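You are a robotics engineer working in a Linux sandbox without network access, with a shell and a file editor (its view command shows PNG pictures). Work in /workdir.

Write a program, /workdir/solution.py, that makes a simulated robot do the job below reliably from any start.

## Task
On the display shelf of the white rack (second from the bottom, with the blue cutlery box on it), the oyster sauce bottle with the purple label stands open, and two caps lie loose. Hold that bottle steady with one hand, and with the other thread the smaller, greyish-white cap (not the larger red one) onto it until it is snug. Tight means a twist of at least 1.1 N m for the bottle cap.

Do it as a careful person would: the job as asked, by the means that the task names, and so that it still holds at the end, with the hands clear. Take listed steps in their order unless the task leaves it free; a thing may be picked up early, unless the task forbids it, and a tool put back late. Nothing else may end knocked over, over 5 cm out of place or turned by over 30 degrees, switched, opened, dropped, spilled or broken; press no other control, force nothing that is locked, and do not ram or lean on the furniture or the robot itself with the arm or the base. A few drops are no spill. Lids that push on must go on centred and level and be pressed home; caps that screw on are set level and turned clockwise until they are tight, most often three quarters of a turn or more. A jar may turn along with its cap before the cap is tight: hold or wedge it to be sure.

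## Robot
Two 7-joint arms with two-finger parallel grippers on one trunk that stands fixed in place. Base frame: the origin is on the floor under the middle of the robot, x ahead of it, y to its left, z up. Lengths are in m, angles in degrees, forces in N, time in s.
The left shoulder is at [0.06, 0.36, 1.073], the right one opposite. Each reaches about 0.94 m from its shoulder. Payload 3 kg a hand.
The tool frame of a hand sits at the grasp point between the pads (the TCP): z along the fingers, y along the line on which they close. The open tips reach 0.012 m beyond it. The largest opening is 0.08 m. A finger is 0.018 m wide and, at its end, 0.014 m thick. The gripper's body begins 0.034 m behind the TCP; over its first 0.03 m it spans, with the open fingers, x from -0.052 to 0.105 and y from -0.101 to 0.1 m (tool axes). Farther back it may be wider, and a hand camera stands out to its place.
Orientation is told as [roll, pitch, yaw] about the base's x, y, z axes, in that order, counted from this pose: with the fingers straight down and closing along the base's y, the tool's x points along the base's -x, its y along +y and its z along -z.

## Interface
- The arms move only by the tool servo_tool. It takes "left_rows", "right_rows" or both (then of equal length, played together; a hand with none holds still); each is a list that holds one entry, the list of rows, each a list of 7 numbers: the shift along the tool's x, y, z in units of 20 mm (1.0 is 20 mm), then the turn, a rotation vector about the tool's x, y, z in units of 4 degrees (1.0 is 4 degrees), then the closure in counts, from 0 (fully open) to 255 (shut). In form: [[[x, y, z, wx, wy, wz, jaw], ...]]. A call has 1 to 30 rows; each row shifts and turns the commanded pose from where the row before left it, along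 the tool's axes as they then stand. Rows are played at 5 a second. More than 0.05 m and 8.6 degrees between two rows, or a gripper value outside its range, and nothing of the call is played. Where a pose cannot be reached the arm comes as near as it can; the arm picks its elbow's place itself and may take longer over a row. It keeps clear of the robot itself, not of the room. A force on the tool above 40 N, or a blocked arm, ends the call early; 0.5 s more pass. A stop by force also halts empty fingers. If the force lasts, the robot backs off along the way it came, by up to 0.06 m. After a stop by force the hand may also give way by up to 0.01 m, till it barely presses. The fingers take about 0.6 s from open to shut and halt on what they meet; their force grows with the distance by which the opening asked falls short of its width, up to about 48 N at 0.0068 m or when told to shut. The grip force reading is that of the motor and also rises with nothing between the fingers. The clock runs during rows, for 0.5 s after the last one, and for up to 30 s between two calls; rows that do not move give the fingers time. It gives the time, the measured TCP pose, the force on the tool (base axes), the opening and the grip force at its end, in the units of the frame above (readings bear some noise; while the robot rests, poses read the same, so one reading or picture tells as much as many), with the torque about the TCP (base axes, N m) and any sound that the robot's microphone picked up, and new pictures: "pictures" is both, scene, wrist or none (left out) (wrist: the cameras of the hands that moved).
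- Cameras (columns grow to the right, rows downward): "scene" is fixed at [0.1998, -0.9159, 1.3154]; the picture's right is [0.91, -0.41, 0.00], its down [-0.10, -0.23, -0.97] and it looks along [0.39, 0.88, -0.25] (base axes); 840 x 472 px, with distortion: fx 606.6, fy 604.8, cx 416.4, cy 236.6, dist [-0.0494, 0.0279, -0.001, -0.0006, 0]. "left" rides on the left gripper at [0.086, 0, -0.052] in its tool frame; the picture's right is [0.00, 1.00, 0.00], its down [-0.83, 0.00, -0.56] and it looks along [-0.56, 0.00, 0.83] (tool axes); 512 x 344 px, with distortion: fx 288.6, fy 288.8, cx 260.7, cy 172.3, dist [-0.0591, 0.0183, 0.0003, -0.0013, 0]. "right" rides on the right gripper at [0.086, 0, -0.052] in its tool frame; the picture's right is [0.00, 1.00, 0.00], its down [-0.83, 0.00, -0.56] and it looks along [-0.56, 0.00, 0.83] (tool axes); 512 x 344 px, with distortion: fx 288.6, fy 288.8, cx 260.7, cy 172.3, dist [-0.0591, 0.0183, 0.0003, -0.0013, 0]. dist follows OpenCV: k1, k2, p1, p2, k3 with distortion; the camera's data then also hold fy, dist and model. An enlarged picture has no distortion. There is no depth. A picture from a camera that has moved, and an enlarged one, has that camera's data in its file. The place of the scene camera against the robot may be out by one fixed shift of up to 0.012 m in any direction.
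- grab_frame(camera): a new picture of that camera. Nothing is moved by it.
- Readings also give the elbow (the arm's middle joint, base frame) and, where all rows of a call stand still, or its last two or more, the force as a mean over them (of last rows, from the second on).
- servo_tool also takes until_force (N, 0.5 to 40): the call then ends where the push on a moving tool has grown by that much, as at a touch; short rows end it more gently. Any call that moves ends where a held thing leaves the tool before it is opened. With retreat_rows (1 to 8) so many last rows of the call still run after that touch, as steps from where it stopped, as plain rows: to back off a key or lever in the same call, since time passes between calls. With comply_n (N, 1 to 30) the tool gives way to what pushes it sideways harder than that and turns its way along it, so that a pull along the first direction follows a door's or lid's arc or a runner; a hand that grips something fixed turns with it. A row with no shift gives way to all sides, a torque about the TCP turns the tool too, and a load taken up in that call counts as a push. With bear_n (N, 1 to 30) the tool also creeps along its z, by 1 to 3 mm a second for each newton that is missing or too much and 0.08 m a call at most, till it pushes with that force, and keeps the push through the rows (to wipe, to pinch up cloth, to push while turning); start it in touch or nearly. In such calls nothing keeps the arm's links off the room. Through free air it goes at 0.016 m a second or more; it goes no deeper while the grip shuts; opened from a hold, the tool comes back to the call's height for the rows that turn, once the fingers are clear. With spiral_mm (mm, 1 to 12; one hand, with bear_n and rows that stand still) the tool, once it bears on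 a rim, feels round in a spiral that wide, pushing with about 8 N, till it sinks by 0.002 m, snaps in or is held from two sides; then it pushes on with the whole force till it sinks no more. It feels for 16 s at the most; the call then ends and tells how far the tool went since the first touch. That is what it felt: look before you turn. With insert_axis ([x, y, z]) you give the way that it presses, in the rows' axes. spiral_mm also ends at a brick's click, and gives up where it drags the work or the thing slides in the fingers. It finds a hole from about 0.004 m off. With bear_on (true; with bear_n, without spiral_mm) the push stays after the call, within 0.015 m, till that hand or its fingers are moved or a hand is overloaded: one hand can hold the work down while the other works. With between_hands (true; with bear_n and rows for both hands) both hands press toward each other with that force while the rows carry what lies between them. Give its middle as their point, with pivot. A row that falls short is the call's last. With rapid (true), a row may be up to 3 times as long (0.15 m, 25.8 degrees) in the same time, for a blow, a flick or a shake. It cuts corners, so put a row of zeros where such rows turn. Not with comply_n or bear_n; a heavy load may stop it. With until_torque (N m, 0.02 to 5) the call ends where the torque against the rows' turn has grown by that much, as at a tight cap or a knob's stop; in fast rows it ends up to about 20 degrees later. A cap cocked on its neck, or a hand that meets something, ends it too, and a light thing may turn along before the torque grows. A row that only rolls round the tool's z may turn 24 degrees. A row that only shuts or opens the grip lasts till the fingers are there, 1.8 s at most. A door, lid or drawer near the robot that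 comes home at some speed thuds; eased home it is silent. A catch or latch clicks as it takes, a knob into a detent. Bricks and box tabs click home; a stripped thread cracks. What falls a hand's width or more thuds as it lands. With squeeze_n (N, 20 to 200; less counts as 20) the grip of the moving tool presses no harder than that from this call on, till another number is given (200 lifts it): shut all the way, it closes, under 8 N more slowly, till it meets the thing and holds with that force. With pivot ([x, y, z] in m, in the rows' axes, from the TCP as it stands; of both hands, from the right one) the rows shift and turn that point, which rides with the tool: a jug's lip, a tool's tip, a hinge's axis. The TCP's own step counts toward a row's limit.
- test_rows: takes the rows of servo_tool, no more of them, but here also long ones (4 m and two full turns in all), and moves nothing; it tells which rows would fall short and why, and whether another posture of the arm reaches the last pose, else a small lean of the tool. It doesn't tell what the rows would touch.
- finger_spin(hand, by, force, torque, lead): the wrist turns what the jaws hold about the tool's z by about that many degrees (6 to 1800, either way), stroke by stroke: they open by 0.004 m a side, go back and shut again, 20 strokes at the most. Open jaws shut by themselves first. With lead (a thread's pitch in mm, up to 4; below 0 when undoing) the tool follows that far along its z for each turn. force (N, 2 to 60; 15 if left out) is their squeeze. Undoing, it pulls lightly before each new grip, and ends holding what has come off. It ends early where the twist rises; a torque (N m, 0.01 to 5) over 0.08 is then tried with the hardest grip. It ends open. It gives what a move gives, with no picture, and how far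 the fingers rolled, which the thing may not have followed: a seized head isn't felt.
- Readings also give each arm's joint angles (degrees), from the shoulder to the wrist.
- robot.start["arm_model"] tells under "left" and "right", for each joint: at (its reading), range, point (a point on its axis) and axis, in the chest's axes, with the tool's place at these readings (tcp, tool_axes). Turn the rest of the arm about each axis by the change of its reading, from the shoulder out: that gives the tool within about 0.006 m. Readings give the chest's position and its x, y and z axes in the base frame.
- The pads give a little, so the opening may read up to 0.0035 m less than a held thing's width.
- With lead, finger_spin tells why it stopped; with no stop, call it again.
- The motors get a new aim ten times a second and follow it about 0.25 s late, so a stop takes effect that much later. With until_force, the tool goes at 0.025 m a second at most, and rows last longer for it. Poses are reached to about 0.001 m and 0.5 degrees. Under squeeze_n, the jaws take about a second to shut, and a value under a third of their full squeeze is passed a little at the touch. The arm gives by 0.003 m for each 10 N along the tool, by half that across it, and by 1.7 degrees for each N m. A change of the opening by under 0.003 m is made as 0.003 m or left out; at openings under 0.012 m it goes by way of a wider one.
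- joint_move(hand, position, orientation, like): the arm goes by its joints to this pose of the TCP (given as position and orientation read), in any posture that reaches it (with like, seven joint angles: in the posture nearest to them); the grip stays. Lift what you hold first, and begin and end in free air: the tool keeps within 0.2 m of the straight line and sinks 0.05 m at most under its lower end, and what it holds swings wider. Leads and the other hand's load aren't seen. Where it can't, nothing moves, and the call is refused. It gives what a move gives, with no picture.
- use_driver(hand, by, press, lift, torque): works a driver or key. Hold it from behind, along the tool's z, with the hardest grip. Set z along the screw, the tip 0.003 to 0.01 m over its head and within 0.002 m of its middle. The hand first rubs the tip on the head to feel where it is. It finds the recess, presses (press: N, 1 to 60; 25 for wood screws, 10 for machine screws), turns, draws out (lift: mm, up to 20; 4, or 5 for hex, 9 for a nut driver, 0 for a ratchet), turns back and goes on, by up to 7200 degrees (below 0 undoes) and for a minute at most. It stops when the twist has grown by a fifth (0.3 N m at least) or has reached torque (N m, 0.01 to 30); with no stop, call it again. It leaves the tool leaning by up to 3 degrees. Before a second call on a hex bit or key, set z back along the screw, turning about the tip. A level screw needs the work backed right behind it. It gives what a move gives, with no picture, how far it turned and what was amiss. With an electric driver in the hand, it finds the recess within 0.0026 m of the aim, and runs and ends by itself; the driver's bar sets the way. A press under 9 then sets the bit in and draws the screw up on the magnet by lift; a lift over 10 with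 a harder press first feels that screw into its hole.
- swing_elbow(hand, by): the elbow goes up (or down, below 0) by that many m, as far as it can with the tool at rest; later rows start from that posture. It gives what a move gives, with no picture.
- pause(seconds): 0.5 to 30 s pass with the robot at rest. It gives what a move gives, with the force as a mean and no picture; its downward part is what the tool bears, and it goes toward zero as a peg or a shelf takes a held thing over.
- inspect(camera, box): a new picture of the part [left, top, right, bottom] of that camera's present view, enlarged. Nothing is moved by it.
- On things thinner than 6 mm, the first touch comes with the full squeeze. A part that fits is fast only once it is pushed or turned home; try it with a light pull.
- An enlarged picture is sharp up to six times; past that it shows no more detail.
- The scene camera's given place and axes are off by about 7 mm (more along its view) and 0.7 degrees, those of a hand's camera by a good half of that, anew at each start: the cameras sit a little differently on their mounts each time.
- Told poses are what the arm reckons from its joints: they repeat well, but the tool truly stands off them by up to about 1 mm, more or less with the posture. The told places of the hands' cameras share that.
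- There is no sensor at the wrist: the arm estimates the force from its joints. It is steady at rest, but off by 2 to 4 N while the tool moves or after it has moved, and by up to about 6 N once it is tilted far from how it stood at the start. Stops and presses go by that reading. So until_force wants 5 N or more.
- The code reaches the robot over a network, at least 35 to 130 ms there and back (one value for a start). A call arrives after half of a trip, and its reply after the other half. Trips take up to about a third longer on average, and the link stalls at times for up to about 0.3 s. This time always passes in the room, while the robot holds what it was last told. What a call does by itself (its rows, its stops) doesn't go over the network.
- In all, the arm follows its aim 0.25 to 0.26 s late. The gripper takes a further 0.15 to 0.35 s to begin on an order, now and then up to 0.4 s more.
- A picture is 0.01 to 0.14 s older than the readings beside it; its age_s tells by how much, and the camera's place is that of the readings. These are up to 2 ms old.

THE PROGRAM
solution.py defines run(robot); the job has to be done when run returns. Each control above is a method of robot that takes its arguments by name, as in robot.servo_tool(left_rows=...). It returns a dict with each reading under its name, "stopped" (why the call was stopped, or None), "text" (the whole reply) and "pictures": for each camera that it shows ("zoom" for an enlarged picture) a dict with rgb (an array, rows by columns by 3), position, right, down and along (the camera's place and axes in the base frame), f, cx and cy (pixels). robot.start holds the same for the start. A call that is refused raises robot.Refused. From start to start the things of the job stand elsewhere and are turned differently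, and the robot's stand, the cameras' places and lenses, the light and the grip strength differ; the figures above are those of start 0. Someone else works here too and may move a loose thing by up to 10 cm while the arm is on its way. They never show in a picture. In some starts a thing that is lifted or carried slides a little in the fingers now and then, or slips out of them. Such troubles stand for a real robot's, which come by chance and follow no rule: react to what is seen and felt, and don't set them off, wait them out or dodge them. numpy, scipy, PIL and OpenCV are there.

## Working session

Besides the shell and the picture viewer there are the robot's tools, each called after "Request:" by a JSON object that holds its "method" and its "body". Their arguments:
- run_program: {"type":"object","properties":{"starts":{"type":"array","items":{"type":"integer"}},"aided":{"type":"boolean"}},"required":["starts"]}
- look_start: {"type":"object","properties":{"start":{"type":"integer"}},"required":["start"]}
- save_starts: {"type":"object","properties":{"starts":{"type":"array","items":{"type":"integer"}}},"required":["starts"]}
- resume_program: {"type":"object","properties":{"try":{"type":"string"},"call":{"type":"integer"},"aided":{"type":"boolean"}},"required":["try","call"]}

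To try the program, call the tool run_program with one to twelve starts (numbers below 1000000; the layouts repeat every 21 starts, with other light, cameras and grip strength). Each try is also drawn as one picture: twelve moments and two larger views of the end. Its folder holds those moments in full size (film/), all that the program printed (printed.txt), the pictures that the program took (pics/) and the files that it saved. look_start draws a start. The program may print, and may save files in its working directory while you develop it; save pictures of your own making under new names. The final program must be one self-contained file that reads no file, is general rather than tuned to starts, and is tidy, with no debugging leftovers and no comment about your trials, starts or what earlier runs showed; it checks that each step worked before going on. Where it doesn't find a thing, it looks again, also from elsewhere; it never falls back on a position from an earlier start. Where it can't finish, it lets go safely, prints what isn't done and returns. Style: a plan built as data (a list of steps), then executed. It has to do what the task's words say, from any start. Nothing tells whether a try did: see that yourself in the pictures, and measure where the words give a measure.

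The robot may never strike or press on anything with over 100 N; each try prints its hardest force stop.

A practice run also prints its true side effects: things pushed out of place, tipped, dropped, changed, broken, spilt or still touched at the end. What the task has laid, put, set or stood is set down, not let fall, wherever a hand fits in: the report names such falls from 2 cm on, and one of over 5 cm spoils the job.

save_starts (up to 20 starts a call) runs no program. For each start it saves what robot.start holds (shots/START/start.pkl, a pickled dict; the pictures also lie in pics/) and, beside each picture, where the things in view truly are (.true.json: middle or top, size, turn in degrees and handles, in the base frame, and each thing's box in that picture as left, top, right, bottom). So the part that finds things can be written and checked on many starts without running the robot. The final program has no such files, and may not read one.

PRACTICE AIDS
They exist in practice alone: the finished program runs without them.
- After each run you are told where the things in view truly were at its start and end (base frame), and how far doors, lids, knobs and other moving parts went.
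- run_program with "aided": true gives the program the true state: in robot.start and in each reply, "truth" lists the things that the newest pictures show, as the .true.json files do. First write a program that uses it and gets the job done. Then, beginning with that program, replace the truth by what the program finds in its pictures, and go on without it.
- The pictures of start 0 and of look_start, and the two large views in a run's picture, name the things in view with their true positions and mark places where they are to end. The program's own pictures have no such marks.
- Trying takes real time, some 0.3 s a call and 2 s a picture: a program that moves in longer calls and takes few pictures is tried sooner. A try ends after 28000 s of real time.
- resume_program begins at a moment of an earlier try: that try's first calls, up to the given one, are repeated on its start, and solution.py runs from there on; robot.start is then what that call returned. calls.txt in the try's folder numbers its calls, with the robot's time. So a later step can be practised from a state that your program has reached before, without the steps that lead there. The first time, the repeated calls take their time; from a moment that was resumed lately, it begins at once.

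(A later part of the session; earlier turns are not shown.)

```bash
cd /workdir && cat src/d_move.py && cat src/e_job.py
```

```text
# ---------------------------------------------------------------- driving the robot
ROW_SHIFT, ROW_TURN, MOST_ROWS = 0.02, 4.0, 30


class Hands:
    """The robot's controls, with the newest readings and each gripper's present order."""

    def __init__(self, robot):
        self.robot = robot
        self.now = dict(robot.start)
        self.jaw = {"left": 0, "right": 0}

    def call(self, control, **arguments):
        try:
            reply = getattr(self.robot, control)(**arguments)
        except self.robot.Refused as refusal:
            raise Trouble(f"{control} was refused: {refusal}") from refusal
        self.now.update(reply)
        return reply

    def pose(self, hand):
        return np.array(self.now[hand + "_position"]), axes_of(self.now[hand + "_orientation"])

    def posture(self, hand):
        return np.array(self.now[hand + "_joint angles"])

    def gap(self, hand):
        return self.now[hand + "_finger_gap"]

    def torque(self, hand):
        return np.array(self.now[hand + "_torque"])

    def play(self, hand, rows, **options):
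        """Plays rows without their jaw values; tells why the tool was stopped, if it was."""
        rows = [[float(value) for value in row] + [self.jaw[hand]] for row in rows]
        for first in range(0, len(rows), MOST_ROWS):
            stopped = self.call("servo_tool", **{hand + "_rows": [rows[first:first + MOST_ROWS]]}, **options)["stopped"]
            if stopped:
                return stopped
        return None

    def move(self, hand, poses, step=0.02, **options):
        """Moves the tool through poses in straight legs."""
        trail = [self.pose(hand)]
        trail += sweep(trail + list(poses), step)
        return self.play(hand, [[*r0.T @ (p1 - p0) / ROW_SHIFT, *np.degrees(rotvec(r0.T @ r1)) / ROW_TURN]
                                for (p0, r0), (p1, r1) in zip(trail, trail[1:])], **options)

    def roll(self, hand, degrees, step=20.0, rests=0, **options):
        """Turns the tool about its own axis, clockwise as it looks."""
        count = int(abs(degrees) / step) + 1
        return self.play(hand, [[0] * 5 + [degrees / count / ROW_TURN]] * count + [[0] * 6] * rests, **options)

    def open(self, hand, gap=FULL_GAP):
        self.jaw[hand] = int(round(255 * (1 - gap / FULL_GAP)))
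        self.play(hand, np.zeros((4, 6)))

    def release(self, hand, gap=FULL_GAP):
        """Opens by degrees, so that what was held does not go along with a finger."""
        held = self.gap(hand)
        for width in (held - 0.0005, held + 0.0035, held + 0.0085, gap):
            self.open(hand, np.clip(width, 0, gap))

    def shut(self, hand, squeeze=200):
        self.jaw[hand] = 255
        self.play(hand, np.zeros((6, 6)), squeeze_n=squeeze)

    def jump(self, arm, path):
        """Goes by the joints along a path of postures, in short legs; tells whether the arm kept to it."""
        for start, end in zip(path, path[1:]):
            for like in np.linspace(start, end, int(np.abs(end - start).max() / 30) + 2)[1:]:
                place, axes = arm.tool(like)
                try:
                    stopped = self.call("joint_move", hand=arm.hand, position=place.tolist(),
                                        orientation=orientation_of(axes), like=like.tolist())["stopped"]
                except Trouble:
                    return False
                if stopped:
                    raise Trouble(stopped)
                if np.linalg.norm(arm.balls(self.posture(arm.hand)) - arm.balls(like), axis=-1).max() > 0.05:
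                    return False
        return True


# ---------------------------------------------------------------- the steps of the job
HIGH, LOW = (1.2, 72), (0.93, 45)      # height and dip of a hand that looks into the bay
STATIONS = [(hand, side * across, level) for hand, side in (("left", 1), ("right", -1))
            for across, level in ((0.08, HIGH), (0.25, HIGH), (0.42, HIGH), (0.44, LOW), (0.12, LOW), (0.33, LOW))]
GAPS = {"neck": (0.027, 0.036), "body": (0.046, 0.057), "cap": (0.033, 0.042)}
WRIST_SWEEP = (-185.0, 95.0)           # the part of the last joint's range that is used for turning
CAP_DROP = 0.014                       # a cap taken from the shelf has its lower rim this far beyond the TCP
ENTERED = 0.0055                       # a cap that sinks this far past the rim is over the neck
ASIDE = [0, 0.0045]                    # a cap that is this far off the middle lands on the rim
# Offsets at which the cap is tried on the mouth. The fingers centre it along y, so they reach farther along x.
HOPS = sorted(([x + 0.00065 * (y != 0), y] for x, y in zip(*grid(0.0013 * np.arange(-5, 6), [0, 0.0011, -0.0011]))),
              key=lambda hop: np.hypot(hop[0], 1.5 * hop[1]))
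TIGHT, WELL_TIGHT, AMPLY_TIGHT = 1.1, 1.2, 1.4   # N m
CAPPED_GRIP = 0.004                    # the capped bottle is taken this much higher than the open one


def angle_between(a, b):
    return np.degrees(np.arctan2(np.linalg.norm(np.cross(a, b)), a @ b))


def swing_onto(a, b):
    """The shortest rotation that turns the direction a into b."""
    return from_rotvec(np.cross(a, b) / np.sinc(angle_between(a, b) / 180))


class Job:
    """What is known about the room and the work so far, and the steps that do the work."""

    def __init__(self, robot):
        self.hands = Hands(robot)
        self.arms = {hand: Arm(hand, robot.start) for hand in OTHER}
        pictures = robot.start["pictures"]
        self.shifts = {hand: mount_shift(pictures[hand], self.hands.pose(hand)) for hand in OTHER}
        self.views = [View(pictures[hand], self.shifts[hand]) for hand in OTHER]
        self.scene = View(pictures["scene"], fingers=False)
        self.rack = self.planner = self.team = self.worker = self.holder = None
        self.foot = self.cap = None            # where the bottle and the cap were found on the shelf
        self.bottle_is = self.cap_is = "on the shelf"
        self.in_holder = None                  # the bottle's mouth and axis in the holder's tool frame
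        self.cap_way = None
        self.way_back = []                     # poses by which the worker came to where it is
        self.surveys = 0

    # ------------------------------------------------------------ moving and looking
    def look(self, hand):
        return View(self.hands.call("grab_frame", camera=hand)["pictures"][hand], self.shifts[hand])

    def holds(self, hand, part):
        return GAPS[part][0] < self.hands.gap(hand) < GAPS[part][1]

    def mouth(self):
        """The held bottle's mouth and axis."""
        place, axes = self.hands.pose(self.holder)
        return place + axes @ self.in_holder[0], axes @ self.in_holder[1]

    def note_mouth(self, mouth, up):
        place, axes = self.hands.pose(self.holder)
        self.in_holder = (mouth - place) @ axes, up @ axes

    def obstacles(self, hand, other_posture=None):
        """The other arm, and the bottle if that arm holds it."""
        other = OTHER[hand]
        body = self.planner.body(other, self.hands.posture(other) if other_posture is None else other_posture)
        if self.bottle_is == "in the holder":
            return joined(body, bottle_balls(self.mouth()[0] - BOTTLE_HEIGHT * UP))
        return body

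    def path(self, hand, q, other_posture=None):
        return self.planner.route(hand, self.hands.posture(hand), q, self.obstacles(hand, other_posture))

    def travel(self, hand, goal, path=None):
        """Goes by the joints to the posture goal, planning anew wherever the arm strays from its route."""
        for _ in range(5):
            path = path or self.path(hand, goal)
            if path is None:
                break
            if self.hands.jump(self.arms[hand], path):
                return
            path = None
        raise Trouble(f"the {hand} arm has no clear way")

    def glide(self, hand, poses, step=0.02):
        stopped = self.hands.move(hand, poses, step)
        if stopped or np.linalg.norm(self.hands.pose(hand)[0] - poses[-1][0]) > 0.006:
            raise Trouble(stopped or f"the {hand} hand fell short of its aim")

    def advance(self, poses, step=0.02):
        """Moves the worker on, keeping note of the way back."""
        for pose in poses:
            self.way_back.insert(0, self.hands.pose(self.worker))
            self.glide(self.worker, [pose], step)

    def withdraw(self):
        """Takes the worker back the way it came."""
        while self.way_back:
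            self.glide(self.worker, self.way_back[:1])
            del self.way_back[0]

    def take_stock(self):
        """After a setback, notes what is no longer between the worker's fingers."""
        if self.worker and self.hands.gap(self.worker) < GAPS["neck"][0]:
            self.hands.open(self.worker)
            if self.bottle_is == "in the worker":
                self.bottle_is = "on the shelf"
            if self.cap_is == "in the worker":
                self.cap_is = "on the shelf"

    def tour(self, hands):
        """Pictures of the bay from stations before it; each new tour stands a little elsewhere."""
        aside = (0, 0.07, -0.07)[self.surveys % 3]
        self.surveys += 1
        views = []
        for hand, across, (height, dip) in STATIONS:
            hand = hand if hand in hands else OTHER[hand]
            spot = self.rack.axes @ [self.rack.origin @ self.rack.axes[:, 0] - 0.1, across + aside, height]
            path = self.planner.station(hand, self.hands.posture(hand), spot, dip, self.obstacles(hand))
            if path:
                self.hands.jump(self.arms[hand], path)
                if np.linalg.norm(self.hands.pose(hand)[0] - self.arms[hand].tool(path[-1])[0]) < 0.02:
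                    views.append(self.look(hand))
        if len(views) < 2:
            raise Trouble("there is no room to look at the shelf")
        return views

    def wrist_room(self, way):
        """How far the worker's wrist can still roll: clockwise for way 1, back for way -1."""
        mirror = self.arms[self.worker].mirror
        return mirror * (WRIST_SWEEP[int(way * mirror > 0)] - self.hands.posture(self.worker)[6])

    # ------------------------------------------------------------ finding
    def find_rack(self):
        yaw = find_yaw(self.views)
        front = find_front(self.views + [self.scene], yaw)
        if front is None:
            for hand in OTHER:
                place, axes = self.hands.pose(hand)
                self.glide(hand, [(place - 0.04 * X, axes @ turn(2, -25 * self.arms[hand].mirror))])
                self.views.append(self.look(hand))
            raise Trouble("the rack's front was not seen")
        self.rack = Rack(yaw, front, 5.0)
        self.planner = Planner(self.arms, self.rack)

    def back_off(self):
        """Draws each hand straight away from the rack till it has room to move freely."""
        for hand in OTHER:
            q, (place, axes) = self.hands.posture(hand), self.hands.pose(hand)
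            way = [(place - by * self.rack.axes[:, 0], axes) for by in np.arange(0, 0.13, 0.02)]
            trail, _ = self.arms[hand].follow(q, way)
            best = np.minimum(self.planner.score(hand, trail[1:], self.obstacles(hand)), 1.3).argmax()
            if best:
                self.glide(hand, [way[best]])

    def survey(self):
        self.withdraw()
        views = self.tour(OTHER)
        yaw = find_yaw(views)
        front = find_front(views, yaw)
        left = None if front is None else find_left_post(views + [self.scene], yaw, front)
        if left is None:
            raise Trouble("the rack's posts were not seen")
        rack = Rack(yaw, front, left)
        self.foot, self.cap = find_bottle(views, rack), find_cap(views, rack)
        if self.foot is None or self.cap is None:
            raise Trouble(f"the {'bottle' if self.foot is None else 'grey cap'} was not seen on the shelf")
        rack.fill(find_clutter(views, rack, self.foot), self.cap)
        self.rack, self.planner = rack, Planner(self.arms, rack)

    # ------------------------------------------------------------ the bottle
    def take_places(self):
        team = None
        for _ in range(5):
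            team = self.planner.teamwork(self.foot, self.cap, team)
            if team and team.score > 0.55:
                break
        if team is None:
            raise Trouble("no way was found to bring the bottle out")
        self.team, self.worker, self.holder = team, team.worker, team.holder
        goals = {self.holder: team.hold.away[-1], self.worker: team.carry.entry.trail[-1]}
        for first in goals:
            paths = self.path(first, goals[first]), self.path(OTHER[first], goals[OTHER[first]], goals[first])
            if all(paths):
                break
        for hand, path in zip((first, OTHER[first]), paths):
            self.travel(hand, goals[hand], path)

    def reach_bottle(self):
        """Goes up to the bottle's neck in short stages, looking each time whether it still stands there."""
        poses = self.team.carry.poses
        way = sweep(self.team.carry.entry.poses[::-1] + [backed(poses[0], STAND_OFF), backed(poses[0], 0.05)], 0.06, 20)
        for pose in way:
            self.advance([pose])
            if np.linalg.norm(pose[0] - poses[0][0]) < 0.3:
                seen = find_bottle([self.look(self.worker)], self.rack)
                if seen is not None and np.linalg.norm(seen - self.foot) > 0.022:
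                    raise Trouble("the bottle is no longer where it was")
        if seen is None:
            raise Trouble("the bottle was not seen from near by")
        poses[:-1] = [(place + seen - self.foot, axes) for place, axes in poses[:-1]]
        self.foot = seen
        self.advance([backed(poses[0], 0.04), poses[0]], 0.01)

    def bring_bottle(self):
        poses = self.team.carry.poses
        self.hands.shut(self.worker)
        if not self.holds(self.worker, "neck"):
            self.hands.release(self.worker)
            raise Trouble("the fingers did not find the bottle's neck")
        self.glide(self.worker, poses[1:2], 0.005)
        self.bottle_is, self.way_back = "in the worker", []
        self.advance(poses[2:])

    def hand_over(self):
        hold, neck = self.team.hold.pose, self.team.carry.poses[-1]
        self.glide(self.holder, [hold], 0.01)
        self.hands.shut(self.holder)
        if not self.holds(self.holder, "body"):
            self.hands.release(self.holder)
            self.glide(self.holder, [backed(hold, STAND_OFF)])
            raise Trouble("the holding hand did not get the bottle")
        self.note_mouth(self.team.bench + BOTTLE_HEIGHT * UP, UP)
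        self.hands.release(self.worker)
        self.bottle_is, self.way_back = "in the holder", []
        self.glide(self.worker, [backed(neck, STAND_OFF)])

    def hover(self, height):
        """Brings the upright worker over the held bottle."""
        mouth = self.team.bench + BOTTLE_HEIGHT * UP
        place, axes = self.hands.pose(self.worker)
        if axes[2, 2] > -0.98 or np.linalg.norm(place - mouth) > 0.13:
            self.travel(self.worker, self.team.screw.q)
        place, axes = self.hands.pose(self.worker)
        axes = swing_onto(axes[:, 2], -UP) @ axes
        self.glide(self.worker, [(place * [1, 1, 0] + (mouth + height) * UP, axes), (mouth + height * UP, axes)], 0.01)
        self.way_back = []

    def true_up(self):
        """Measures the held bottle from four sides and has the holder stand it upright at the bench."""
        aim = self.team.bench + BOTTLE_HEIGHT * UP
        height = HOVER
        for _ in range(4):
            self.hover(height)
            views = []
            for share in (None, 1 / 3, 1 / 2, 1):
                self.hands.roll(self.worker, self.wrist_room(1) if share is None else share * self.wrist_room(-1), rests=2)
                views.append(self.look(self.worker))
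            place, axes = self.hands.pose(self.holder)
            seen = find_held_bottle(views, place + PAD_AHEAD * axes[:, 2], self.mouth()[0], self.cap_is == "on the bottle")
            if seen is None:
                height += 0.015
                continue
            self.note_mouth(*seen)
            mouth, up = seen
            if angle_between(up, UP) < 2 and np.linalg.norm(mouth - aim) < 0.005:
                return
            swing = swing_onto(up, UP)
            self.glide(self.holder, [(aim - swing @ (mouth - place), swing @ axes)], 0.005)
        raise Trouble("the bottle was not seen upright in the holding hand")

    # ------------------------------------------------------------ the cap
    def lay_cap(self):
        """Lays the cap back where it was taken, if the worker holds it."""
        self.withdraw()
        if self.cap_is == "in the worker":
            self.travel(self.worker, self.cap_way.q)
            self.advance(self.cap_way.poses[-2:0:-1])
            self.set_cap_down(self.cap_way.poses[0])

    def set_cap_down(self, grip):
        self.advance([raised(grip, 0.015)], 0.01)
        self.hands.move(self.worker, [raised(grip, -0.001)], 0.002, until_force=6)
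        self.hands.release(self.worker)
        self.cap_is, self.cap = "on the shelf", grip[0] * [1, 1, 0] + SHELF_Z * UP
        self.withdraw()

    def seek_cap(self):
        """Looks for the cap anew, unless its place is known."""
        self.lay_cap()
        if self.cap is None:
            self.cap = find_cap(self.tour([self.worker]), self.rack)
        if self.cap is None:
            raise Trouble("the grey cap was not seen on the shelf")

    def reach_cap(self):
        """Goes over the cap and looks at it; gives the pose in which to grip it."""
        cap, self.cap = self.cap, None
        for way in self.planner.any_cap_ways(self.worker, cap, self.obstacles(self.worker)):
            path = self.path(self.worker, way.q)
            if path:
                break
        else:
            raise Trouble("no way was found to the cap")
        self.cap_way = way
        self.travel(self.worker, way.q, path)
        self.advance(way.poses[-2:0:-1])
        seen = find_cap([self.look(self.worker)], self.rack, cap)
        if seen is None or np.linalg.norm(seen - cap) > 0.02:
            self.cap = seen
            raise Trouble("the cap is no longer where it was")
        return cap_pose(seen, way.poses[0][1])

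    def pinch_cap(self):
        self.hands.shut(self.worker, 20)
        if not self.holds(self.worker, "cap"):
            self.hands.release(self.worker)
            raise Trouble("the fingers did not get the cap")

    def take_cap(self, may_shift=True):
        """Takes the cap after two grips at right angles, which bring it onto the tool's axis.

        Where there is no room for that, the cap is first shifted to a place nearer the shelf's edge.
        """
        grip = self.reach_cap()
        quarter, nearer = self.cap_way.quarter, None
        if may_shift and not quarter:
            nearer = self.planner.cap_move(self.worker, self.hands.posture(self.worker), grip, self.obstacles(self.worker))
        if nearer is None and grip[1][2, 2] > -0.999:
            raise Trouble("the cap cannot be taken level")
        self.advance([raised(grip, 0.03), grip], 0.01)
        if quarter:
            self.hands.roll(self.worker, quarter)
            self.pinch_cap()
            self.hands.release(self.worker, 0.06)
            self.hands.roll(self.worker, -quarter)
        self.pinch_cap()
        self.cap_way.poses[0], self.cap_is = grip, "in the worker"
        if nearer is None:
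            self.withdraw()
            return
        there = cap_pose(nearer, grip[1])
        self.glide(self.worker, [raised(grip, 0.02)], 0.01)
        self.way_back = [raised(there, 0.035)] + self.cap_way.poses[2:]
        self.glide(self.worker, [raised(there, 0.02)], 0.01)
        self.set_cap_down(there)
        self.take_cap(may_shift=False)

    def check_cap(self):
        if not self.holds(self.worker, "cap"):
            raise Trouble("the cap slipped from the fingers")

    def over_mouth(self, height, offset=(0, 0)):
        """The worker's pose on the bottle's axis, this high over the mouth."""
        mouth, up = self.mouth()
        axes = self.hands.pose(self.worker)[1]
        axes = swing_onto(axes[:, 2], -up) @ axes
        return mouth + height * up + axes[:, :2] @ offset, axes

    def set_cap(self):
        """Feels for the rim's height with the cap, then tries places round the middle till the cap sinks past it."""
        self.check_cap()
        self.way_back = [self.over_mouth(HOVER)]
        holding, landings, rim = self.hands.pose(self.holder), [], CAP_DROP + 0.005
        for offset in [ASIDE] + HOPS:
            if np.linalg.norm(self.hands.pose(self.holder)[0] - holding[0]) > 0.003:
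                self.glide(self.worker, [self.over_mouth(rim + 0.015)], 0.01)
                self.glide(self.holder, [holding], 0.005)
            self.glide(self.worker, [self.over_mouth(rim + 0.006, offset)], 0.01)
            self.hands.move(self.worker, [self.over_mouth(rim - 0.018, offset)], 0.002, until_force=6)
            self.check_cap()
            mouth, up = self.mouth()
            height = (self.hands.pose(self.worker)[0] - mouth) @ up
            if landings and height < rim - ENTERED:
                self.cap_is, self.way_back = "on the bottle", []
                return
            landings.append(height)
            rim = np.median(landings)
            self.glide(self.worker, [self.over_mouth(rim + 0.006, offset)], 0.005)
        raise Trouble("the cap does not go over the neck")

    def twist(self):
        """The twist between the hands about the bottle's axis, as the arms read it."""
        return (self.hands.torque(self.worker) - self.hands.torque(self.holder)) @ self.mouth()[1] / 2

    def regrip(self, roll, squeeze):
        """Takes the cap on the bottle anew; gives the twist that is read while the fingers are open."""
        self.hands.release(self.worker, 0.05)
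        self.hands.roll(self.worker, roll)
        self.glide(self.worker, [self.over_mouth(0)], 0.005)
        self.hands.roll(self.worker, 2, rests=2)
        idle = self.twist()
        self.hands.shut(self.worker, squeeze)
        if not self.holds(self.worker, "cap"):
            raise Trouble("the fingers did not get the cap on the bottle")
        return idle

    def run_down(self):
        """Turns the cap clockwise under a light push till it meets its seat."""
        for _ in range(6):
            if self.hands.roll(self.worker, self.wrist_room(1), 10, bear_n=5, until_torque=0.35):
                return
            self.regrip(self.wrist_room(-1), 20)
        raise Trouble("the cap turns without end")

    def tighten(self):
        """Turns the cap in short strokes of the hardest grip, closing along the holder's fingers."""
        peaks = np.zeros(1)
        while len(peaks) < 15 and (peaks > WELL_TIGHT).sum() < 2 and (peaks > 0.6).sum() < 5:
            across = bearing(self.hands.pose(self.worker)[1][:, 1]) - bearing(self.hands.pose(self.holder)[1][:, 2])
            rolls = (across - 27) % 180 + np.arange(-360, 181, 180)
            fitting = rolls[(rolls > self.wrist_room(-1) - 5) & (rolls < self.wrist_room(1) - 50)]
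            idle = self.regrip(min(fitting, key=abs), 200)
            twists = []
            while len(twists) < 13 and self.holds(self.worker, "cap"):
                self.hands.roll(self.worker, 4, rests=2)
                twists.append(self.twist() - idle)
                if twists[-1] > AMPLY_TIGHT:
                    return
            peaks = np.append(peaks, max(twists))
        if peaks.max() < TIGHT:
            raise Trouble(f"the twist reached only {peaks.max():.2f} N m")

    # ------------------------------------------------------------ putting things back
    def free_worker(self):
        """Lets go of the cap: on the bottle, or else back on the shelf."""
        if self.cap_is == "on the bottle" and self.bottle_is == "in the holder":
            self.hands.release(self.worker)
        self.lay_cap()

    def take_back(self):
        if self.bottle_is != "in the holder":
            return
        self.true_up()
        capped = self.cap_is == "on the bottle"
        neck = raised(self.team.carry.poses[-1], CAPPED_GRIP * capped)
        self.travel(self.worker, self.team.carry.away[-1])
        self.advance([backed(neck, 0.05), neck], 0.01)
        self.hands.shut(self.worker)
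        if not self.holds(self.worker, "cap" if capped else "neck"):
            self.hands.release(self.worker)
            raise Trouble("the working hand did not get the bottle back")
        self.hands.release(self.holder)
        self.bottle_is = "in the worker"
        self.way_back = [raised(pose, CAPPED_GRIP * capped) for pose in self.team.carry.poses[-2:0:-1]]
        self.glide(self.holder, [backed(self.hands.pose(self.holder), STAND_OFF)])

    def stand_back(self):
        if self.bottle_is != "in the worker":
            return
        self.withdraw()
        self.hands.move(self.worker, [raised(self.hands.pose(self.worker), -LIFT - 0.006)], 0.002, until_force=8)
        self.hands.release(self.worker)
        self.bottle_is = "on the shelf"
        self.way_back = list(self.team.carry.entry.poses)
        self.glide(self.worker, [backed(self.hands.pose(self.worker), STAND_OFF)], 0.01)
        seen = find_bottle([self.look(self.worker)], self.rack, self.cap_is == "on the bottle")
        self.withdraw()
        if seen is None or np.linalg.norm(seen - self.foot) > 0.04:
            raise Trouble("the bottle was not seen standing in its place")


# Each step: what it does, how, and the step from which to try again if it fails.
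WORK = [("find the rack", Job.find_rack, "find the rack"),
        ("draw the hands back from the rack", Job.back_off, None),
        ("find the bottle and the cap", Job.survey, "find the bottle and the cap"),
        ("bring the arms into place", Job.take_places, "find the bottle and the cap"),
        ("reach for the bottle", Job.reach_bottle, "find the bottle and the cap"),
        ("bring the bottle out", Job.bring_bottle, "find the bottle and the cap"),
        ("hold the bottle steady", Job.hand_over, "hold the bottle steady"),
        ("find the cap", Job.seek_cap, "find the cap"),
        ("pick up the cap", Job.take_cap, "find the cap"),
        ("hold the bottle upright under the cap", Job.true_up, "find the cap"),
        ("set the cap on the bottle", Job.set_cap, "find the cap"),
        ("run the cap down its thread", Job.run_down, None),
        ("tighten the cap", Job.tighten, None)]
TIDYING = [("let go of the cap", Job.free_worker, "let go of the cap"),
           ("take the bottle back", Job.take_back, "let go of the cap"),
           ("stand the bottle in its place", Job.stand_back, None)]
MOST_SETBACKS = 7


def execute(job, steps):
    """Does the steps in their order; gives the names of those that are not done."""
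    names = [name for name, _, _ in steps]
    index = setbacks = 0
    while index < len(steps):
        name, action, again = steps[index]
        try:
            action(job)
            index += 1
        except Trouble as trouble:
            print(f"Could not {name}: {trouble}")
            job.take_stock()
            setbacks += 1
            if again is None or setbacks > MOST_SETBACKS:
                break
            index = names.index(again)
    return names[index:]


def run(robot):
    job = Job(robot)
    undone = execute(job, WORK) + execute(job, TIDYING)
    print("Not done: " + "; ".join(undone) if undone else "The cap is tight and the bottle stands in its place.")
```

```bash
cd /workdir && cat src/c_see.py
```

```text
# ---------------------------------------------------------------- seeing
PAD_CORNER = np.array([0.0115, 0.048, -0.007])   # where an open finger's dark pad meets its white body
PAD_LENGTH = 0.014
TAG_HEIGHTS = (0.77, 1.217)    # heights at which the beams carry green price tags
POST_WIDTH = 0.04
CONE_HEIGHTS, CONE_RADII = (0.089, 0.155), (0.026, 0.016)   # the bottle's purple collar
MOUTH_RADIUS = 0.0157
CAP_TOP = 0.184                # height of the capped bottle
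TALLEST = 0.27                 # nothing on the shelf is taken to be taller
CAP_TINT = 0.056               # how much more lilac the cap is than the shelf


def blurred(image, sigma):
    return cv2.GaussianBlur(image, (0, 0), sigma)


def mean_seen(values, axis=-1, least=0.5):
    """The mean of the values that are not NaN; NaN where fewer than that share is left."""
    seen = np.isfinite(values)
    count = seen.sum(axis)
    total = np.where(seen, values, 0).sum(axis)
    return np.where(count >= max(1, least * values.shape[axis]), total / np.maximum(count, 1), np.nan)


def climb(score, guess, reach, rounds, count=9):
    """Searches ever finer grids round guess for the best score; gives that place and its score."""
    best, reach = np.array(guess, float), np.array(reach, float)
    for _ in range(rounds):
        tries = best + np.stack(grid(*[np.linspace(-r, r, count) for r in reach]), -1)
        scores = np.nan_to_num(score(tries), nan=-1e9)
        best, reach, count = tries[scores.argmax()], reach * 2.6 / (count - 1), 7
    return best, scores.max()


class View:
    """One picture, its camera and the colour measures taken from it."""

    def __init__(self, picture, shift=(0, 0, 0), fingers=True):
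        self.axes = np.stack([picture[k] for k in ("right", "down", "along")], -1)
        self.place = np.array(picture["position"]) + self.axes @ shift
        self.focus = np.array([picture["f"], picture.get("fy", picture["f"])])
        self.centre = np.array([picture["cx"], picture["cy"]])
        self.dist = np.array(picture.get("dist", np.zeros(5)), float)
        self.fingers = fingers
        self.rgb = picture["rgb"].astype(np.float32)
        red, green, blue = np.moveaxis(blurred(self.rgb, 0.8), -1, 0)
        light = (red + green + blue) / 3 + 12
        self.light = np.log(light)
        self.redder, self.bluer = (red - green) / light, (blue - green) / light
        self.lilac = 0.9 * self.bluer + 0.35 * self.redder
        self.purple = np.clip(np.minimum(self.redder, self.bluer) - 0.03, 0, 0.17) / 0.17
        self.glassy = 1.4 - 1.4 * blue / (ndimage.maximum_filter(blue, 21) + 6)   # brown glass passes no blue
        self.tagged = (green > 0.9 * red) & (green - np.minimum(red, blue) > 0.33 * light) & (green > 1.1 * blue) & (green > 45)

    def pixels(self, points):
        x, y, z = np.moveaxis((points - self.place) @ self.axes, -1, 0)
        z = np.where(z > np.maximum(0.02, 0.6 * np.hypot(x, y)), z, np.nan)
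        x, y = x / z, y / z
        k1, k2, p1, p2, _ = self.dist
        r2 = x * x + y * y
        bulge = 1 + k1 * r2 + k2 * r2 * r2
        return self.centre + self.focus * np.stack([x * bulge + 2 * p1 * x * y + p2 * (r2 + 2 * x * x),
                                                    y * bulge + 2 * p2 * x * y + p1 * (r2 + 2 * y * y)], -1)

    def rays(self, pixels):
        flat = (np.asarray(pixels, float) - self.centre) / self.focus
        flat = cv2.undistortPoints(flat.reshape(-1, 1, 2), np.eye(3), self.dist)[:, 0]
        return np.column_stack([flat, np.ones(len(flat))]) @ self.axes.T

    def at(self, image, pixels):
        column, row = np.moveaxis(np.nan_to_num(pixels, nan=-9), -1, 0)
        return ndimage.map_coordinates(image, [row, column], order=1, cval=np.nan)

    def sample(self, image, points):
        """The image's values at these points of the room; NaN outside it and behind the open fingers."""
        pixels = self.pixels(points)
        values = self.at(image, pixels)
        if self.fingers:
            across, down = np.moveaxis((pixels - self.centre) / self.focus, -1, 0)
            values[(down > 0.24) & (np.abs(across) > 0.3) & (np.abs(across) < 0.45 + 1.1 * down)] = np.nan
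        return values


def mount_shift(picture, pose):
    """How far a hand's camera sits off its told place, in its own axes, judged by the open fingers."""
    view = View(picture)
    edges = ([(t * UP, Y) for t in np.linspace(0.002, PAD_LENGTH - 0.002, 12)]
             + [(-t * X, Y) for t in np.linspace(0.002, 0.012, 10)]
             + [(PAD_LENGTH * UP + t * Y, -np.sign(t) * UP) for t in (-0.003, -0.002, -0.001, 0.001, 0.0015, 0.002)])
    points, lighter = np.array([np.array([PAD_CORNER + p, way]) * [1, side, 1]
                                for p, way in edges for side in (1, -1)]).swapaxes(0, 1) @ pose[1].T

    def contrast(tries, width):
        moved = pose[0] + points - (tries @ view.axes.T)[:, None]
        light, dark = [view.at(view.light, view.pixels(moved + w * lighter)) for w in (width, -width)]
        return np.nan_to_num(np.minimum(light - dark, 1.0), nan=0.4).mean(-1)

    shift, _ = climb(lambda tries: contrast(tries, 0.0015), [0, 0, 0], [0.01, 0.01, 0.017], 2, 21)
    shift, score = climb(lambda tries: contrast(tries, 0.0004), shift, [0.0015, 0.004, 0.004], 4, 13)
    return shift if score > 0.3 else np.zeros(3)


def find_yaw(views):
    """The way that the rack's depth runs, from the long level edges of its shelves."""
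    x, y = np.meshgrid(np.arange(0.1, 1.3, 0.003), np.arange(-1.0, 1.0, 0.003), indexing="ij")
    yaws = np.arange(-75, 75, 0.25)
    lined = np.zeros(len(yaws))
    for view in views:
        slope = np.stack(np.gradient(view.sample(view.light, np.stack([x, y, SHELF_Z + 0 * x], -1))), -1)
        steep = np.nan_to_num(np.linalg.norm(slope, axis=-1)) > 0.03
        places, ways = np.column_stack([x[steep], y[steep]]), unit(slope[steep])
        for i, normal in enumerate(heading_of(yaws)[:, :2]):
            lined[i] += (np.bincount((places @ normal / 0.003 + 600).astype(int), (ways @ normal) ** 5) ** 2).sum()
    return yaws[ndimage.gaussian_filter1d(lined, 1.5).argmax()]


def find_front(views, yaw):
    """The distance of the rack's front, from the green and yellow price tags on its beams."""
    fronts = np.arange(0.25, 1.2, 0.002)[:, None]
    votes = np.zeros(len(fronts))
    for view in views:
        patches, _ = ndimage.label(ndimage.maximum_filter(view.tagged, 7))
        cut = np.concatenate([patches[0], patches[-1], patches[:, 0], patches[:, -1]])
        pixels = np.argwhere(view.tagged & ~np.isin(patches, cut))[:, ::-1]
        if len(pixels) > 20:
            rays = view.rays(pixels[::len(pixels) // 400 + 1])
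            gap, ahead = fronts - heading_of(yaw) @ view.place, rays @ heading_of(yaw)
            length = np.hypot(ahead, rays[:, 2])
            for z in TAG_HEIGHTS:
                miss = (gap * rays[:, 2] - (z - view.place[2]) * ahead) / length
                near = np.exp(-(miss / (0.008 + 0.016 * ahead / length)) ** 2)
                votes += np.where((gap > 0.05) & (ahead > 0), near, 0).mean(-1)
    return fronts[votes.argmax(), 0] if votes.max() > 0.6 else None


def find_left_post(views, yaw, front):
    """How far to the left the bay ends, from the slots in the two front posts."""
    z, v = np.meshgrid(np.arange(0.6, 1.3, 0.0025), np.arange(-1.4, 1.4, 0.0025), indexing="ij")
    spots = np.stack([front + 0 * v, v, z], -1) @ turn(2, yaw).T
    slotted = 0
    for view in views:
        face = view.sample(view.light, spots)
        plain = np.nan_to_num(face).astype(np.float32)
        slots = np.minimum(*[cv2.morphologyEx(plain, cv2.MORPH_BLACKHAT, np.ones(size)) for size in ((17, 1), (1, 5))])
        slots = np.where(np.isfinite(face), np.minimum(slots, 0.15), np.nan)
        slots = mean_seen(slots.reshape(-1, 20, slots.shape[1]), 1, 0.9)
        seen = np.isfinite(slots)
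        slots = np.where(seen, ndimage.uniform_filter1d(np.nan_to_num(slots), 12), 9)
        lower = np.take_along_axis(np.sort(slots, 0), seen.sum(0)[None] // 3, 0)[0]
        slotted = slotted + np.where(seen.sum(0) >= 4, lower, 0)
    both = slotted + np.interp(v[0] - BAY_WIDTH - POST_WIDTH, v[0], slotted)
    middle = v[0] - (BAY_WIDTH + POST_WIDTH) / 2
    both = np.where(np.abs(middle) < 0.6, both, 0)
    return v[0, both.argmax()] - POST_WIDTH / 2 if both.max() > 0.025 else None


def flanks(heights, radii):
    """Points on a round thing's sides with their outward normals, in the axes sideways, toward the eye, up."""
    return [(side * r * X + z * UP, side * X) for z, r in zip(heights, radii) for side in (1, -1)]


def near_arc(height, radius, outward):
    return [(radius * way + height * UP, 1.3 * outward) for way in heading_of(np.linspace(45, 135, 9))]


def far_arc(height, radius):
    return [(radius * way + height * UP, way + 0.5 * abs(way[1]) * UP) for way in heading_of(np.linspace(180, 360, 16))]


COLLAR_SIDES = np.array(flanks(*[np.interp(np.linspace(0.06, 0.94, 9), (0, 1), ends) for ends in (CONE_HEIGHTS, CONE_RADII)]))
COLLAR_HEMS = np.array(near_arc(CONE_HEIGHTS[0], CONE_RADII[0], -UP) + near_arc(CONE_HEIGHTS[1], CONE_RADII[1], UP))
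RIM = np.array(far_arc(BOTTLE_HEIGHT, MOUTH_RADIUS) + flanks([0.176, 0.179], [MOUTH_RADIUS] * 2))
CAP_EDGE = np.array(far_arc(CAP_TOP, CAP_RADIUS - 0.001) + flanks([0.174, 0.18], [CAP_RADIUS] * 2)
                    + near_arc(CAP_TOP - CAP_HEIGHT, CAP_RADIUS, -UP))


def outlines(view, mouths, ups, capped):
    """For bottles with these mouths and axes: each image that shows an edge, its points, normals and weight."""
    sideways = unit(np.cross(view.place - mouths, ups))
    axes = np.stack([sideways, np.cross(ups, sideways), ups + 0 * sideways], -2)
    feet = (mouths - BOTTLE_HEIGHT * ups)[..., None, :]
    parts = [(view.purple, COLLAR_SIDES, 0.3), (view.purple, COLLAR_HEMS, 1),
             (-view.glassy, CAP_EDGE, 1) if capped else (view.glassy, RIM, 1)]
    return [(image, feet + edge[:, 0] @ axes, edge[:, 1] @ axes, weight) for image, edge, weight in parts]


def bottle_match(views, mouths, ups, capped):
    """How well bottles with these mouths and axes fit the pictures; 1 is a clear outline all round."""
    matches = []
    for view in views:
        reach = 0.002 + 0.008 * np.linalg.norm(view.place - mouths, axis=-1)[:, None, None]
        steps = [view.sample(image, points - reach * normals) - view.sample(image, points + reach * normals)
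                 for image, points, normals, _ in outlines(view, mouths, ups, capped)]
        matches.append(mean_seen(np.clip(np.concatenate(steps, -1), -0.3, 1), least=0.4))
    return np.nan_to_num(mean_seen(np.array(matches), 0, 0.3))


def fit_bottle(views, mouth, up, doubts, capped):
    """The bottle's mouth and axis from the exact edges of its outline, given them within a few mm.

    The doubts tell how far off may be: its place, its height, its tilt and the pictures' columns.
    """
    doubts = np.repeat(doubts, [2, 1, 2, 1])
    change = np.zeros(6)

    def placed(view, change):
        return outlines(view, mouth + change[:3], unit(up + [*change[3:5], 0]), capped)

    for reach in (0.006, 0.004, 0.003):
        edges = []
        for view in views:
            steps = np.linspace(-1, 1, 31) * (reach + 0.006 * np.linalg.norm(view.place - mouth))
            for image, points, normals, trust in placed(view, change):
                profile = view.sample(image, points[:, None] + steps[:, None] * normals[:, None])
                fall = np.maximum(-np.gradient(np.nan_to_num(profile), axis=-1), 0) ** 2 + 1e-12
                edge = points + (fall @ steps / fall.sum(-1))[:, None] * normals
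                pixels = view.pixels(edge)
                across = unit(view.pixels(edge + 0.001 * normals) - pixels)
                weight = np.clip(profile[:, :5].mean(-1) - profile[:, -5:].mean(-1), 0, 1) * np.isfinite(profile).all(-1)
                edges.append((pixels, across * trust * weight[:, None]))

        def misses(change):
            seen = [view.pixels(points) + [change[5], 0] for view in views for _, points, _, _ in placed(view, change)]
            off = [((now - pixels) * across).sum(-1) for now, (pixels, across) in zip(seen, edges)]
            return np.nan_to_num(np.concatenate(off + [change / doubts]))

        change = optimize.least_squares(misses, change, x_scale=doubts, loss="soft_l1", f_scale=1.5, max_nfev=12).x
    return mouth + change[:3], unit(up + [*change[3:5], 0])


def best_bottle(views, mouths, ups, capped, least):
    """Which of these mouths and axes the bottle has; None if none matches that well."""
    collar = [view.sample(view.purple, mouths - 0.042 * ups + 0.018 * unit((view.place - mouths) * [1, 1, 0]))
              for view in views]
    likely = np.nan_to_num(mean_seen(np.array(collar), 0, 0.3)) > least
    mouths, ups = mouths[likely], ups[likely]
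    matches = bottle_match(views, mouths, ups, capped) if likely.any() else np.zeros(1)
    return (mouths[matches.argmax()], ups[matches.argmax()]) if matches.max() > least else None


def find_bottle(views, rack, capped=False):
    """The foot of the bottle that stands on the shelf, or None."""
    u, v = grid(np.arange(0, BAY_DEPTH, 0.003), np.arange(-BAY_WIDTH, 0, 0.003))
    mouths = rack.world(np.column_stack([u, v, SHELF_Z + BOTTLE_HEIGHT + 0 * u]))
    rough = best_bottle(views, mouths, np.tile(UP, (len(u), 1)), capped, 0.35)
    return rough and fit_bottle(views, *rough, (0.02, 0.0002, 0.0002, 0.01), capped)[0] * [1, 1, 0] + SHELF_Z * UP


def find_held_bottle(views, grip, mouth, capped):
    """The mouth and axis of the bottle that is held at the point grip with its mouth about there, or None."""
    span = np.arange(-0.036, 0.037, 0.003)
    mouths = mouth + np.column_stack(grid(span, span, span[:-6]))
    rough = best_bottle(views, mouths, unit(mouths - grip), capped, 0.2)
    return rough and fit_bottle(views, *rough, (0.02, 0.01, 0.1, 5.0), capped)


def plain_pixels(view, rack):
    """The pixels that are neither much darker than the shelf nor strongly coloured."""
    u, v = grid(np.arange(0.01, BAY_DEPTH, 0.02), np.arange(-BAY_WIDTH, 0, 0.02))
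    shelf = view.pixels(rack.world(np.column_stack([u, v, SHELF_Z + 0 * u])))
    light, redder, bluer = [blurred(image, 1.2) - np.nanmedian(view.at(image, shelf))
                            for image in (view.light, view.redder, view.bluer)]
    return (np.abs(redder) < 0.13) & (bluer > -0.12) & (bluer < 0.26) & (light > -0.75)


def things_in(view, rack):
    """The pixels that show something other than bare shelf or wall."""
    tint = blurred(view.lilac, 1.6)
    tinted = tint - ndimage.median_filter(tint[:, ::4], (1, 25)).repeat(4, 1)[:, :tint.shape[1]] > 0.6 * CAP_TINT
    edged = np.abs(np.gradient(blurred(view.light, 1.2), axis=1)) > 0.045
    things = (tinted | edged | ~plain_pixels(view, rack)).astype(np.uint8)
    return cv2.morphologyEx(cv2.morphologyEx(things, cv2.MORPH_CLOSE, np.ones((5, 9))), cv2.MORPH_OPEN, np.ones((5, 5)))


def find_clutter(views, rack, foot):
    """The cells of the bay that other things than the bottle may fill."""
    cells = rack.cells()
    points = rack.world(cells)
    seen, filled, other = np.zeros((3,) + rack.GRID_SHAPE)
    for view in views:
        eye = rack.local(view.place)
        entry = eye + (cells - eye) * (eye[0] / (eye[0] - cells[..., :1]))
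        through_bay = (entry[..., 1] < -0.01) & (entry[..., 1] > 0.01 - BAY_WIDTH) & (entry[..., 2] < CEILING_Z - 0.01)
        thing = np.where(through_bay, view.sample(things_in(view, rack).astype(np.float32), points), np.nan)
        rays = unit(points - view.place)
        for centre, radius in zip(*bottle_balls(foot)):
            thing[(np.linalg.norm(np.cross(centre - view.place, rays), axis=-1) < radius + 0.016) & (thing > 0)] = 2
        seen, filled, other = seen + (thing >= 0), filled + (thing > 0.7), other + (np.abs(thing - 1) < 0.3)
    taken = (other > 0) & (seen - filled <= (seen >= 5)) & (cells[..., 0] > 0.01) & (cells[..., 2] < SHELF_Z + TALLEST)
    taken &= np.linalg.norm((points - foot)[..., :2], axis=-1) > 0.04
    standing = ndimage.binary_opening(taken[:, :, :4].any(-1), np.ones((2, 2)))
    for level in (2, 1, 0):
        taken[:, :, level] |= taken[:, :, level + 1]
    return np.logical_and.accumulate(taken, -1) & standing[..., None]


def find_cap(views, rack, near=None):
    """The place of the grey cap on the shelf, or None. It is a disc more lilac than the shelf all round it."""
    cell = 0.003 if near is None else 0.0015
    low, high = ([-0.02, -BAY_WIDTH], [BAY_DEPTH, 0]) if near is None else rack.local(near)[:2] + [[-0.16], [0.16]]
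    local = np.stack(np.meshgrid(*map(np.arange, low, high, [cell] * 2), SHELF_Z + CAP_HEIGHT / 2, indexing="ij"), -1)[:, :, 0]
    spots = rack.world(local)
    steps = np.arange(-round(0.04 / cell), round(0.04 / cell) + 1) * cell
    radius, angle = np.hypot(steps, steps[:, None]), np.arctan2(steps, steps[:, None])
    ring = (radius > CAP_RADIUS + 0.004) & (radius < CAP_RADIUS + 0.017)
    shapes = [radius < CAP_RADIUS] + [ring & (np.cos(angle - way) > 0.5) for way in np.arange(6) * np.pi / 3]
    votes = np.zeros(spots.shape[:2])
    for view in views:
        plain = ndimage.minimum_filter(plain_pixels(view, rack), 5).astype(np.float32)
        plain = np.nan_to_num(view.sample(plain, spots)) * (local[..., 0] > 0.01)
        tint = np.nan_to_num(view.sample(view.lilac, spots))
        share, total = [np.array([cv2.filter2D(image, -1, shape / shape.sum(), borderType=cv2.BORDER_CONSTANT)
                                  for shape in shapes]) for image in (plain, plain * tint)]
        tints = np.where(share > 0.5, total / np.maximum(share, 0.5), np.nan)
        rises = np.where(share[0] > 0.75, tints[0] - tints[1:], np.nan) / CAP_TINT
        match = mean_seen(np.minimum(rises, 2.4 - rises), 0) - (np.fmax.reduce(rises) - np.fmin.reduce(rises)) / 2
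        votes += np.nan_to_num(np.maximum(match, -0.2))
    votes = blurred(votes, 0.002 / cell)
    best = np.unravel_index(votes.argmax(), votes.shape)
    return spots[best] * [1, 1, 0] + SHELF_Z * UP if votes[best] > 0.3 + 0.1 * len(views) else None
```

```bash
cd /workdir && cat dev/trace.py dev/lg.sh dev/S_follow.py dev/ns7.py dev/tplan.py dev/known.py dev/load.py
```

```text
# ======== dev only
import pickle, time, sys, faulthandler
faulthandler.dump_traceback_later(1800,exit=True,file=open('watchdog.txt','w'))
np.set_printoptions(suppress=True,linewidth=200,precision=4)
_CALLS=open('calls.pkl','wb'); _LOG=open('log.txt','w'); _J=[None]; _last=[None]
def _log(*a): print(*a,file=_LOG,flush=True)
def _truth(H,name):
    t=[t for t in H.now.get('truth',[]) if t['name']==name and t['centre'][2]<1.15]
    return t[0] if t else None
def _tr(H):
    b,c=_truth(H,'oyster sauce bottle'),_truth(H,'bottle cap')
    return 'b %s c %s'%(b and (b['centre'],b['yaw'],b['tilt']),c and (c['centre'],c['yaw'],c['tilt']))
_call=Hands.call; _n=[0]
def call(self,control,**a):
    before={h:(self.posture(h),self.pose(h)) for h in OTHER}
    r=_call(self,control,**a); _n[0]+=1; J=_J[0]
    pickle.dump((_n[0],control,a,before,{h:(self.posture(h),self.pose(h)) for h in OTHER},r['stopped']),_CALLS); _CALLS.flush()
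    h=a.get('hand') or a.get('camera') or ('left' if 'left_rows' in a else 'right')
    opts={k:v for k,v in a.items() if k not in('left_rows','right_rows','hand','camera','position','orientation','like')}
    extra=''
    if h in OTHER:
        if J and J.planner: extra=' sc %.2f'%J.planner.score(h,self.posture(h),J.planner.body(OTHER[h],self.posture(OTHER[h])))
        if 'like' in a:
            dev=np.abs(self.posture(h)-a['like']).max(); extra+=' qdev %.0f'%dev
            if dev>10: extra+=' like %s got %s'%(np.round(a['like']),self.posture(h).round())
        _log('%3d t%.0f %s %s%s'%(_n[0],self.now['clock'],control[:5],h[0],opts or ''),self.pose(h)[0],'gap %.4f/%.4f g%.0f'%(self.gap(h),self.gap(OTHER[h]),self.now[h+'_grip_force']),'F',np.array(self.now[h+'_contact_force']),'Tz %.2f/%.2f'%(self.torque(h)[2],self.torque(OTHER[h])[2]),'q7 %.0f'%self.posture(h)[6]+extra,_tr(self),(r['stopped'] or '')[:70],*[l[:120] for l in r['text'].split('\n') if 'reach' in l or 'sound' in l or 'heard' in l])
    return r
Hands.call=call
def _keep(name,x): pickle.dump(x,open(name+'.pkl','wb'))
def _wrap(name,action):
    def f(job):
        _J[0]=job; _log('==',name); t=time.process_time()
        try: action(job)
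        except Trouble as e: _log('!! TROUBLE',e); raise
        finally:
            if action is Job.survey and job.foot is not None: _log('   rack',job.rack.yaw,job.rack.origin@job.rack.axes,'foot',job.foot,'cap',job.cap)
            if action is Job.take_places and job.team: T=job.team; _keep('team%d'%job.surveys,T); _log('   team',T.worker,'%.2f'%T.score,T.bench,'carry %.2f dip %d legs %d entry %.2f cap %.2f q %d'%(T.carry.score,T.carry.dip,len(T.carry.poses),T.carry.entry.score,T.cap.score,T.cap.quarter))
            if action is Job.reach_bottle: _log('   foot',job.foot)
            _log('   cpu %.1f'%(time.process_time()-t))
    return f
WORK=[(n,_wrap(n,a),g) for n,a,g in WORK]; TIDYING=[(n,_wrap(n,a),g) for n,a,g in TIDYING]
def _spy(name,show):
    fn=globals()[name]
    def f(*a,**k):
        r=fn(*a,**k); _log('   '+name,None if r is None else show(r)); return r
    globals()[name]=f
_spy('find_bottle',lambda r:r); _spy('find_cap',lambda r:r); _spy('find_held_bottle',lambda r:(r[0],np.degrees(r[1][:2]).round(1)))
_fc=find_clutter
def find_clutter(views,rack,foot):
    r=_fc(views,rack,foot); J=_J[0]
    pickle.dump(dict(taken=np.packbits(r),yaw=rack.yaw,origin=rack.origin,foot=foot,cap=J.cap,shifts=J.shifts,truth=J.hands.now.get('truth'),q={h:J.hands.posture(h) for h in OTHER}),open('survey%d.pkl'%J.surveys,'wb')); return r
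_tw=Job.twist
def twist(self):
    r=_tw(self); _log('   twist %.2f'%r); return r
Job.twist=twist
#!/bin/bash
# usage: lg.sh run from-pattern nlines
sed 's/ *\([][]\) */\1/g; s/  */ /g; s/stopped in row/ST/; s/ hand): the/)/' /workdir/runs/$1/log.txt | awk -v p="$2" -v n=${3:-40} '$0~p{on=1} on&&k<n{print; k++}' | cut -c1-${4:-215}
import numpy as np
def follow(S,self,q,poses,K,m0,cap,mask):
    q=np.array(q,float); trail=[q]
    sign=np.where(np.arange(7)%2,1,self.mirror)[:,None]
    for place,axes in poses:
        for it in range(4):
            origins,rots=self.links(q); tcp=origins[...,6,:]
            error=np.concatenate([place-tcp,S.rotvec(axes@S.transposed(rots[...,6,:,:]))],-1)
            pins=np.stack([rots[...,k,:,1 if k%2 else 2] for k in range(7)],-2)*sign
            pivots=origins[...,[0,0,0,3,4,4,6],:]
            rates=np.concatenate([np.cross(pins,tcp[...,None,:]-pivots),pins],-1)
            inv=rates@np.linalg.inv(S.transposed(rates)@rates+1e-5*np.eye(6))
            step=np.degrees(inv@error)
            if it==1:
                n=np.linalg.svd(rates.T)[2][-1]
                g=(q-np.clip(q,self.low+m0,self.high-m0))*mask
                step=step-n*np.clip(K*(n@g)/(1+K*(n*n*(g!=0)).sum()),-cap,cap)
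            q=q+np.clip(step,-30,30)
        trail.append(q)
    return np.array(trail)
from ns3 import *
import itertools
from S_follow import *
D=pickle.load(open('/tmp/ns.pkl','rb'))
for n,c,a,b,af,stp in calls('../runs/028_start20'):
    if c=='servo_tool': D.append(('exp',n,'right',np.array(a['right_rows'][0]),b['right'][0],af['right'][0],0,0))
use=[]
for d in D:
    arm=arms[d[2]]; m=np.minimum(np.minimum(d[4],d[5])-arm.low,arm.high-np.maximum(d[4],d[5]))
    if m[[0,1,2,4,5]].min()<21 and np.abs(d[3][:,:6]).max()>0.01: use.append(d)
print(len(use))
def poses_of(arm,d):
    p,r=arm.tool(d[4]); out=[]
    for row in d[3]:
        p=p+r@row[:3]*.02; r=r@S.from_rotvec(np.radians(row[3:6]*4)); out.append((p,r))
    return out
def err(K,m0,cap,show=False,mask=(1,1,1,1,1,1,0)):
    e=[]
    for d in use:
        arm=arms[d[2]]; tr=follow(S,arm,d[4],poses_of(arm,d),K,m0,cap,np.array(mask))
        e.append(np.linalg.norm(arm.balls(tr[-1])-arm.balls(d[5]),axis=-1).max()*1000)
        if show and e[-1]>9: print(d[0],d[1],len(d[3]),d[4].round(),d[5].round(),(d[5]-tr[-1]).round(),'%.0f mm'%e[-1])
    e=np.array(e); return 'rms %.1f p90 %.1f max %.0f'%(np.sqrt((e**2).mean()),np.percentile(e,90),e.max())
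print('none',err(0,17,5))
for K,m0,cap in [(2,17.2,5),(5,17.2,5),(10,17.2,5),(20,17.2,5),(40,17.2,5),(20,17.2,3),(20,17.2,10),(20,17.2,2)]: print(K,m0,cap,err(K,m0,cap),flush=True)
print('q7',err(20,17.2,5,mask=(1,)*7)); print('no q4',err(20,17.2,5,mask=(1,1,1,0,1,1,0))); print('no q6',err(20,17.2,5,mask=(1,1,1,1,1,0,0)))
err(20,17.2,5,True)
import time,sys,pickle,numpy as np
from load import load; from known import *
S=load('ab')
for s in (map(int,sys.argv[1:]) if len(sys.argv)>1 else range(21)):
    st=pickle.load(open(f'../shots/{s}/start.pkl','rb'))
    arms={h:S.Arm(h,st) for h in S.OTHER}; rack,foot,cap=layout(S,s); P=S.Planner(arms,rack); out=[]; T=None
    for k in range(3):
        t=time.time(); T=P.teamwork(foot,cap,T); out.append('%s %.0fs'%(T and '%.2f'%T.score,time.time()-t))
        if T and T.score>.55: break
    if T is None: print(s,'NONE',flush=True); continue
    print(s,T.worker[0],out,T.bench.round(2),'carry %.2f entry %.2f dip %d legs %d'%(T.carry.score,T.carry.entry.score,T.carry.dip,len(T.carry.poses)),'q2 entry %.0f hold %.0f screw %.0f cap %.0f'%(T.carry.entry.trail[-1][1],T.hold.away[-1][1],T.screw.q[1],T.cap.q[1]),'hold %.2f screw %.2f cap %.2f quarter %d'%(T.hold.score,T.screw.score,T.cap.score,T.cap.quarter),flush=True)
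import json, pickle, numpy as np
LAY=json.load(open('/workdir/dev/layouts.json'))
LAY['14'].update(capv=0.13,bottle=[0.819,-0.136]); LAY['10'].update(bottle=[0.819,0.035])
def known_rack(S,l):
    rack=S.Rack(l['yaw'],l['front'],l['capv']+0.285)
    c=rack.cells(); u,v,z=c[...,0],c[...,1]+0.285,c[...,2]
    t=(np.abs(u-.189)<.145)&(np.abs(v-.246)<.058)&(z<.878)
    a,b=np.array([.29,-.095]),np.array([.185,-.3]); p=np.stack([u,v],-1); s=np.clip((p-a)@(b-a)/((b-a)@(b-a)),0,1)
    t|=(np.linalg.norm(p-a-s[...,None]*(b-a),axis=-1)<.035)&(z<.868)
    for x,y,r,h in [(.153,-.406,.032,.1),(.161,-.479,.037,.147),(.164,-.545,.03,.11),(.26,-.7,.055,.23),(.073,-.28,.03,.022)]:
        t|=(np.hypot(u-x,v-y)<r)&(z<.8+h)
    rack.fill(t,rack.world([.123,-.285,.8])); return rack
def layout(S,s):
    l=LAY[str(s%21)]; rack=known_rack(S,l)
    return rack,np.array(l['bottle']+[.8]),rack.world([.123,-.285,.8])
import glob,types,sys
def load(parts='abcdef'):
    S=types.ModuleType('S'); src=''.join(open(f).read() for f in sorted(glob.glob('/workdir/src/[a-z]_*.py')) if f.split('/')[-1][0] in parts)
    open('/tmp/S_all.py','w').write(src); exec(compile(src,'/tmp/S_all.py','exec'),S.__dict__); return S
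```

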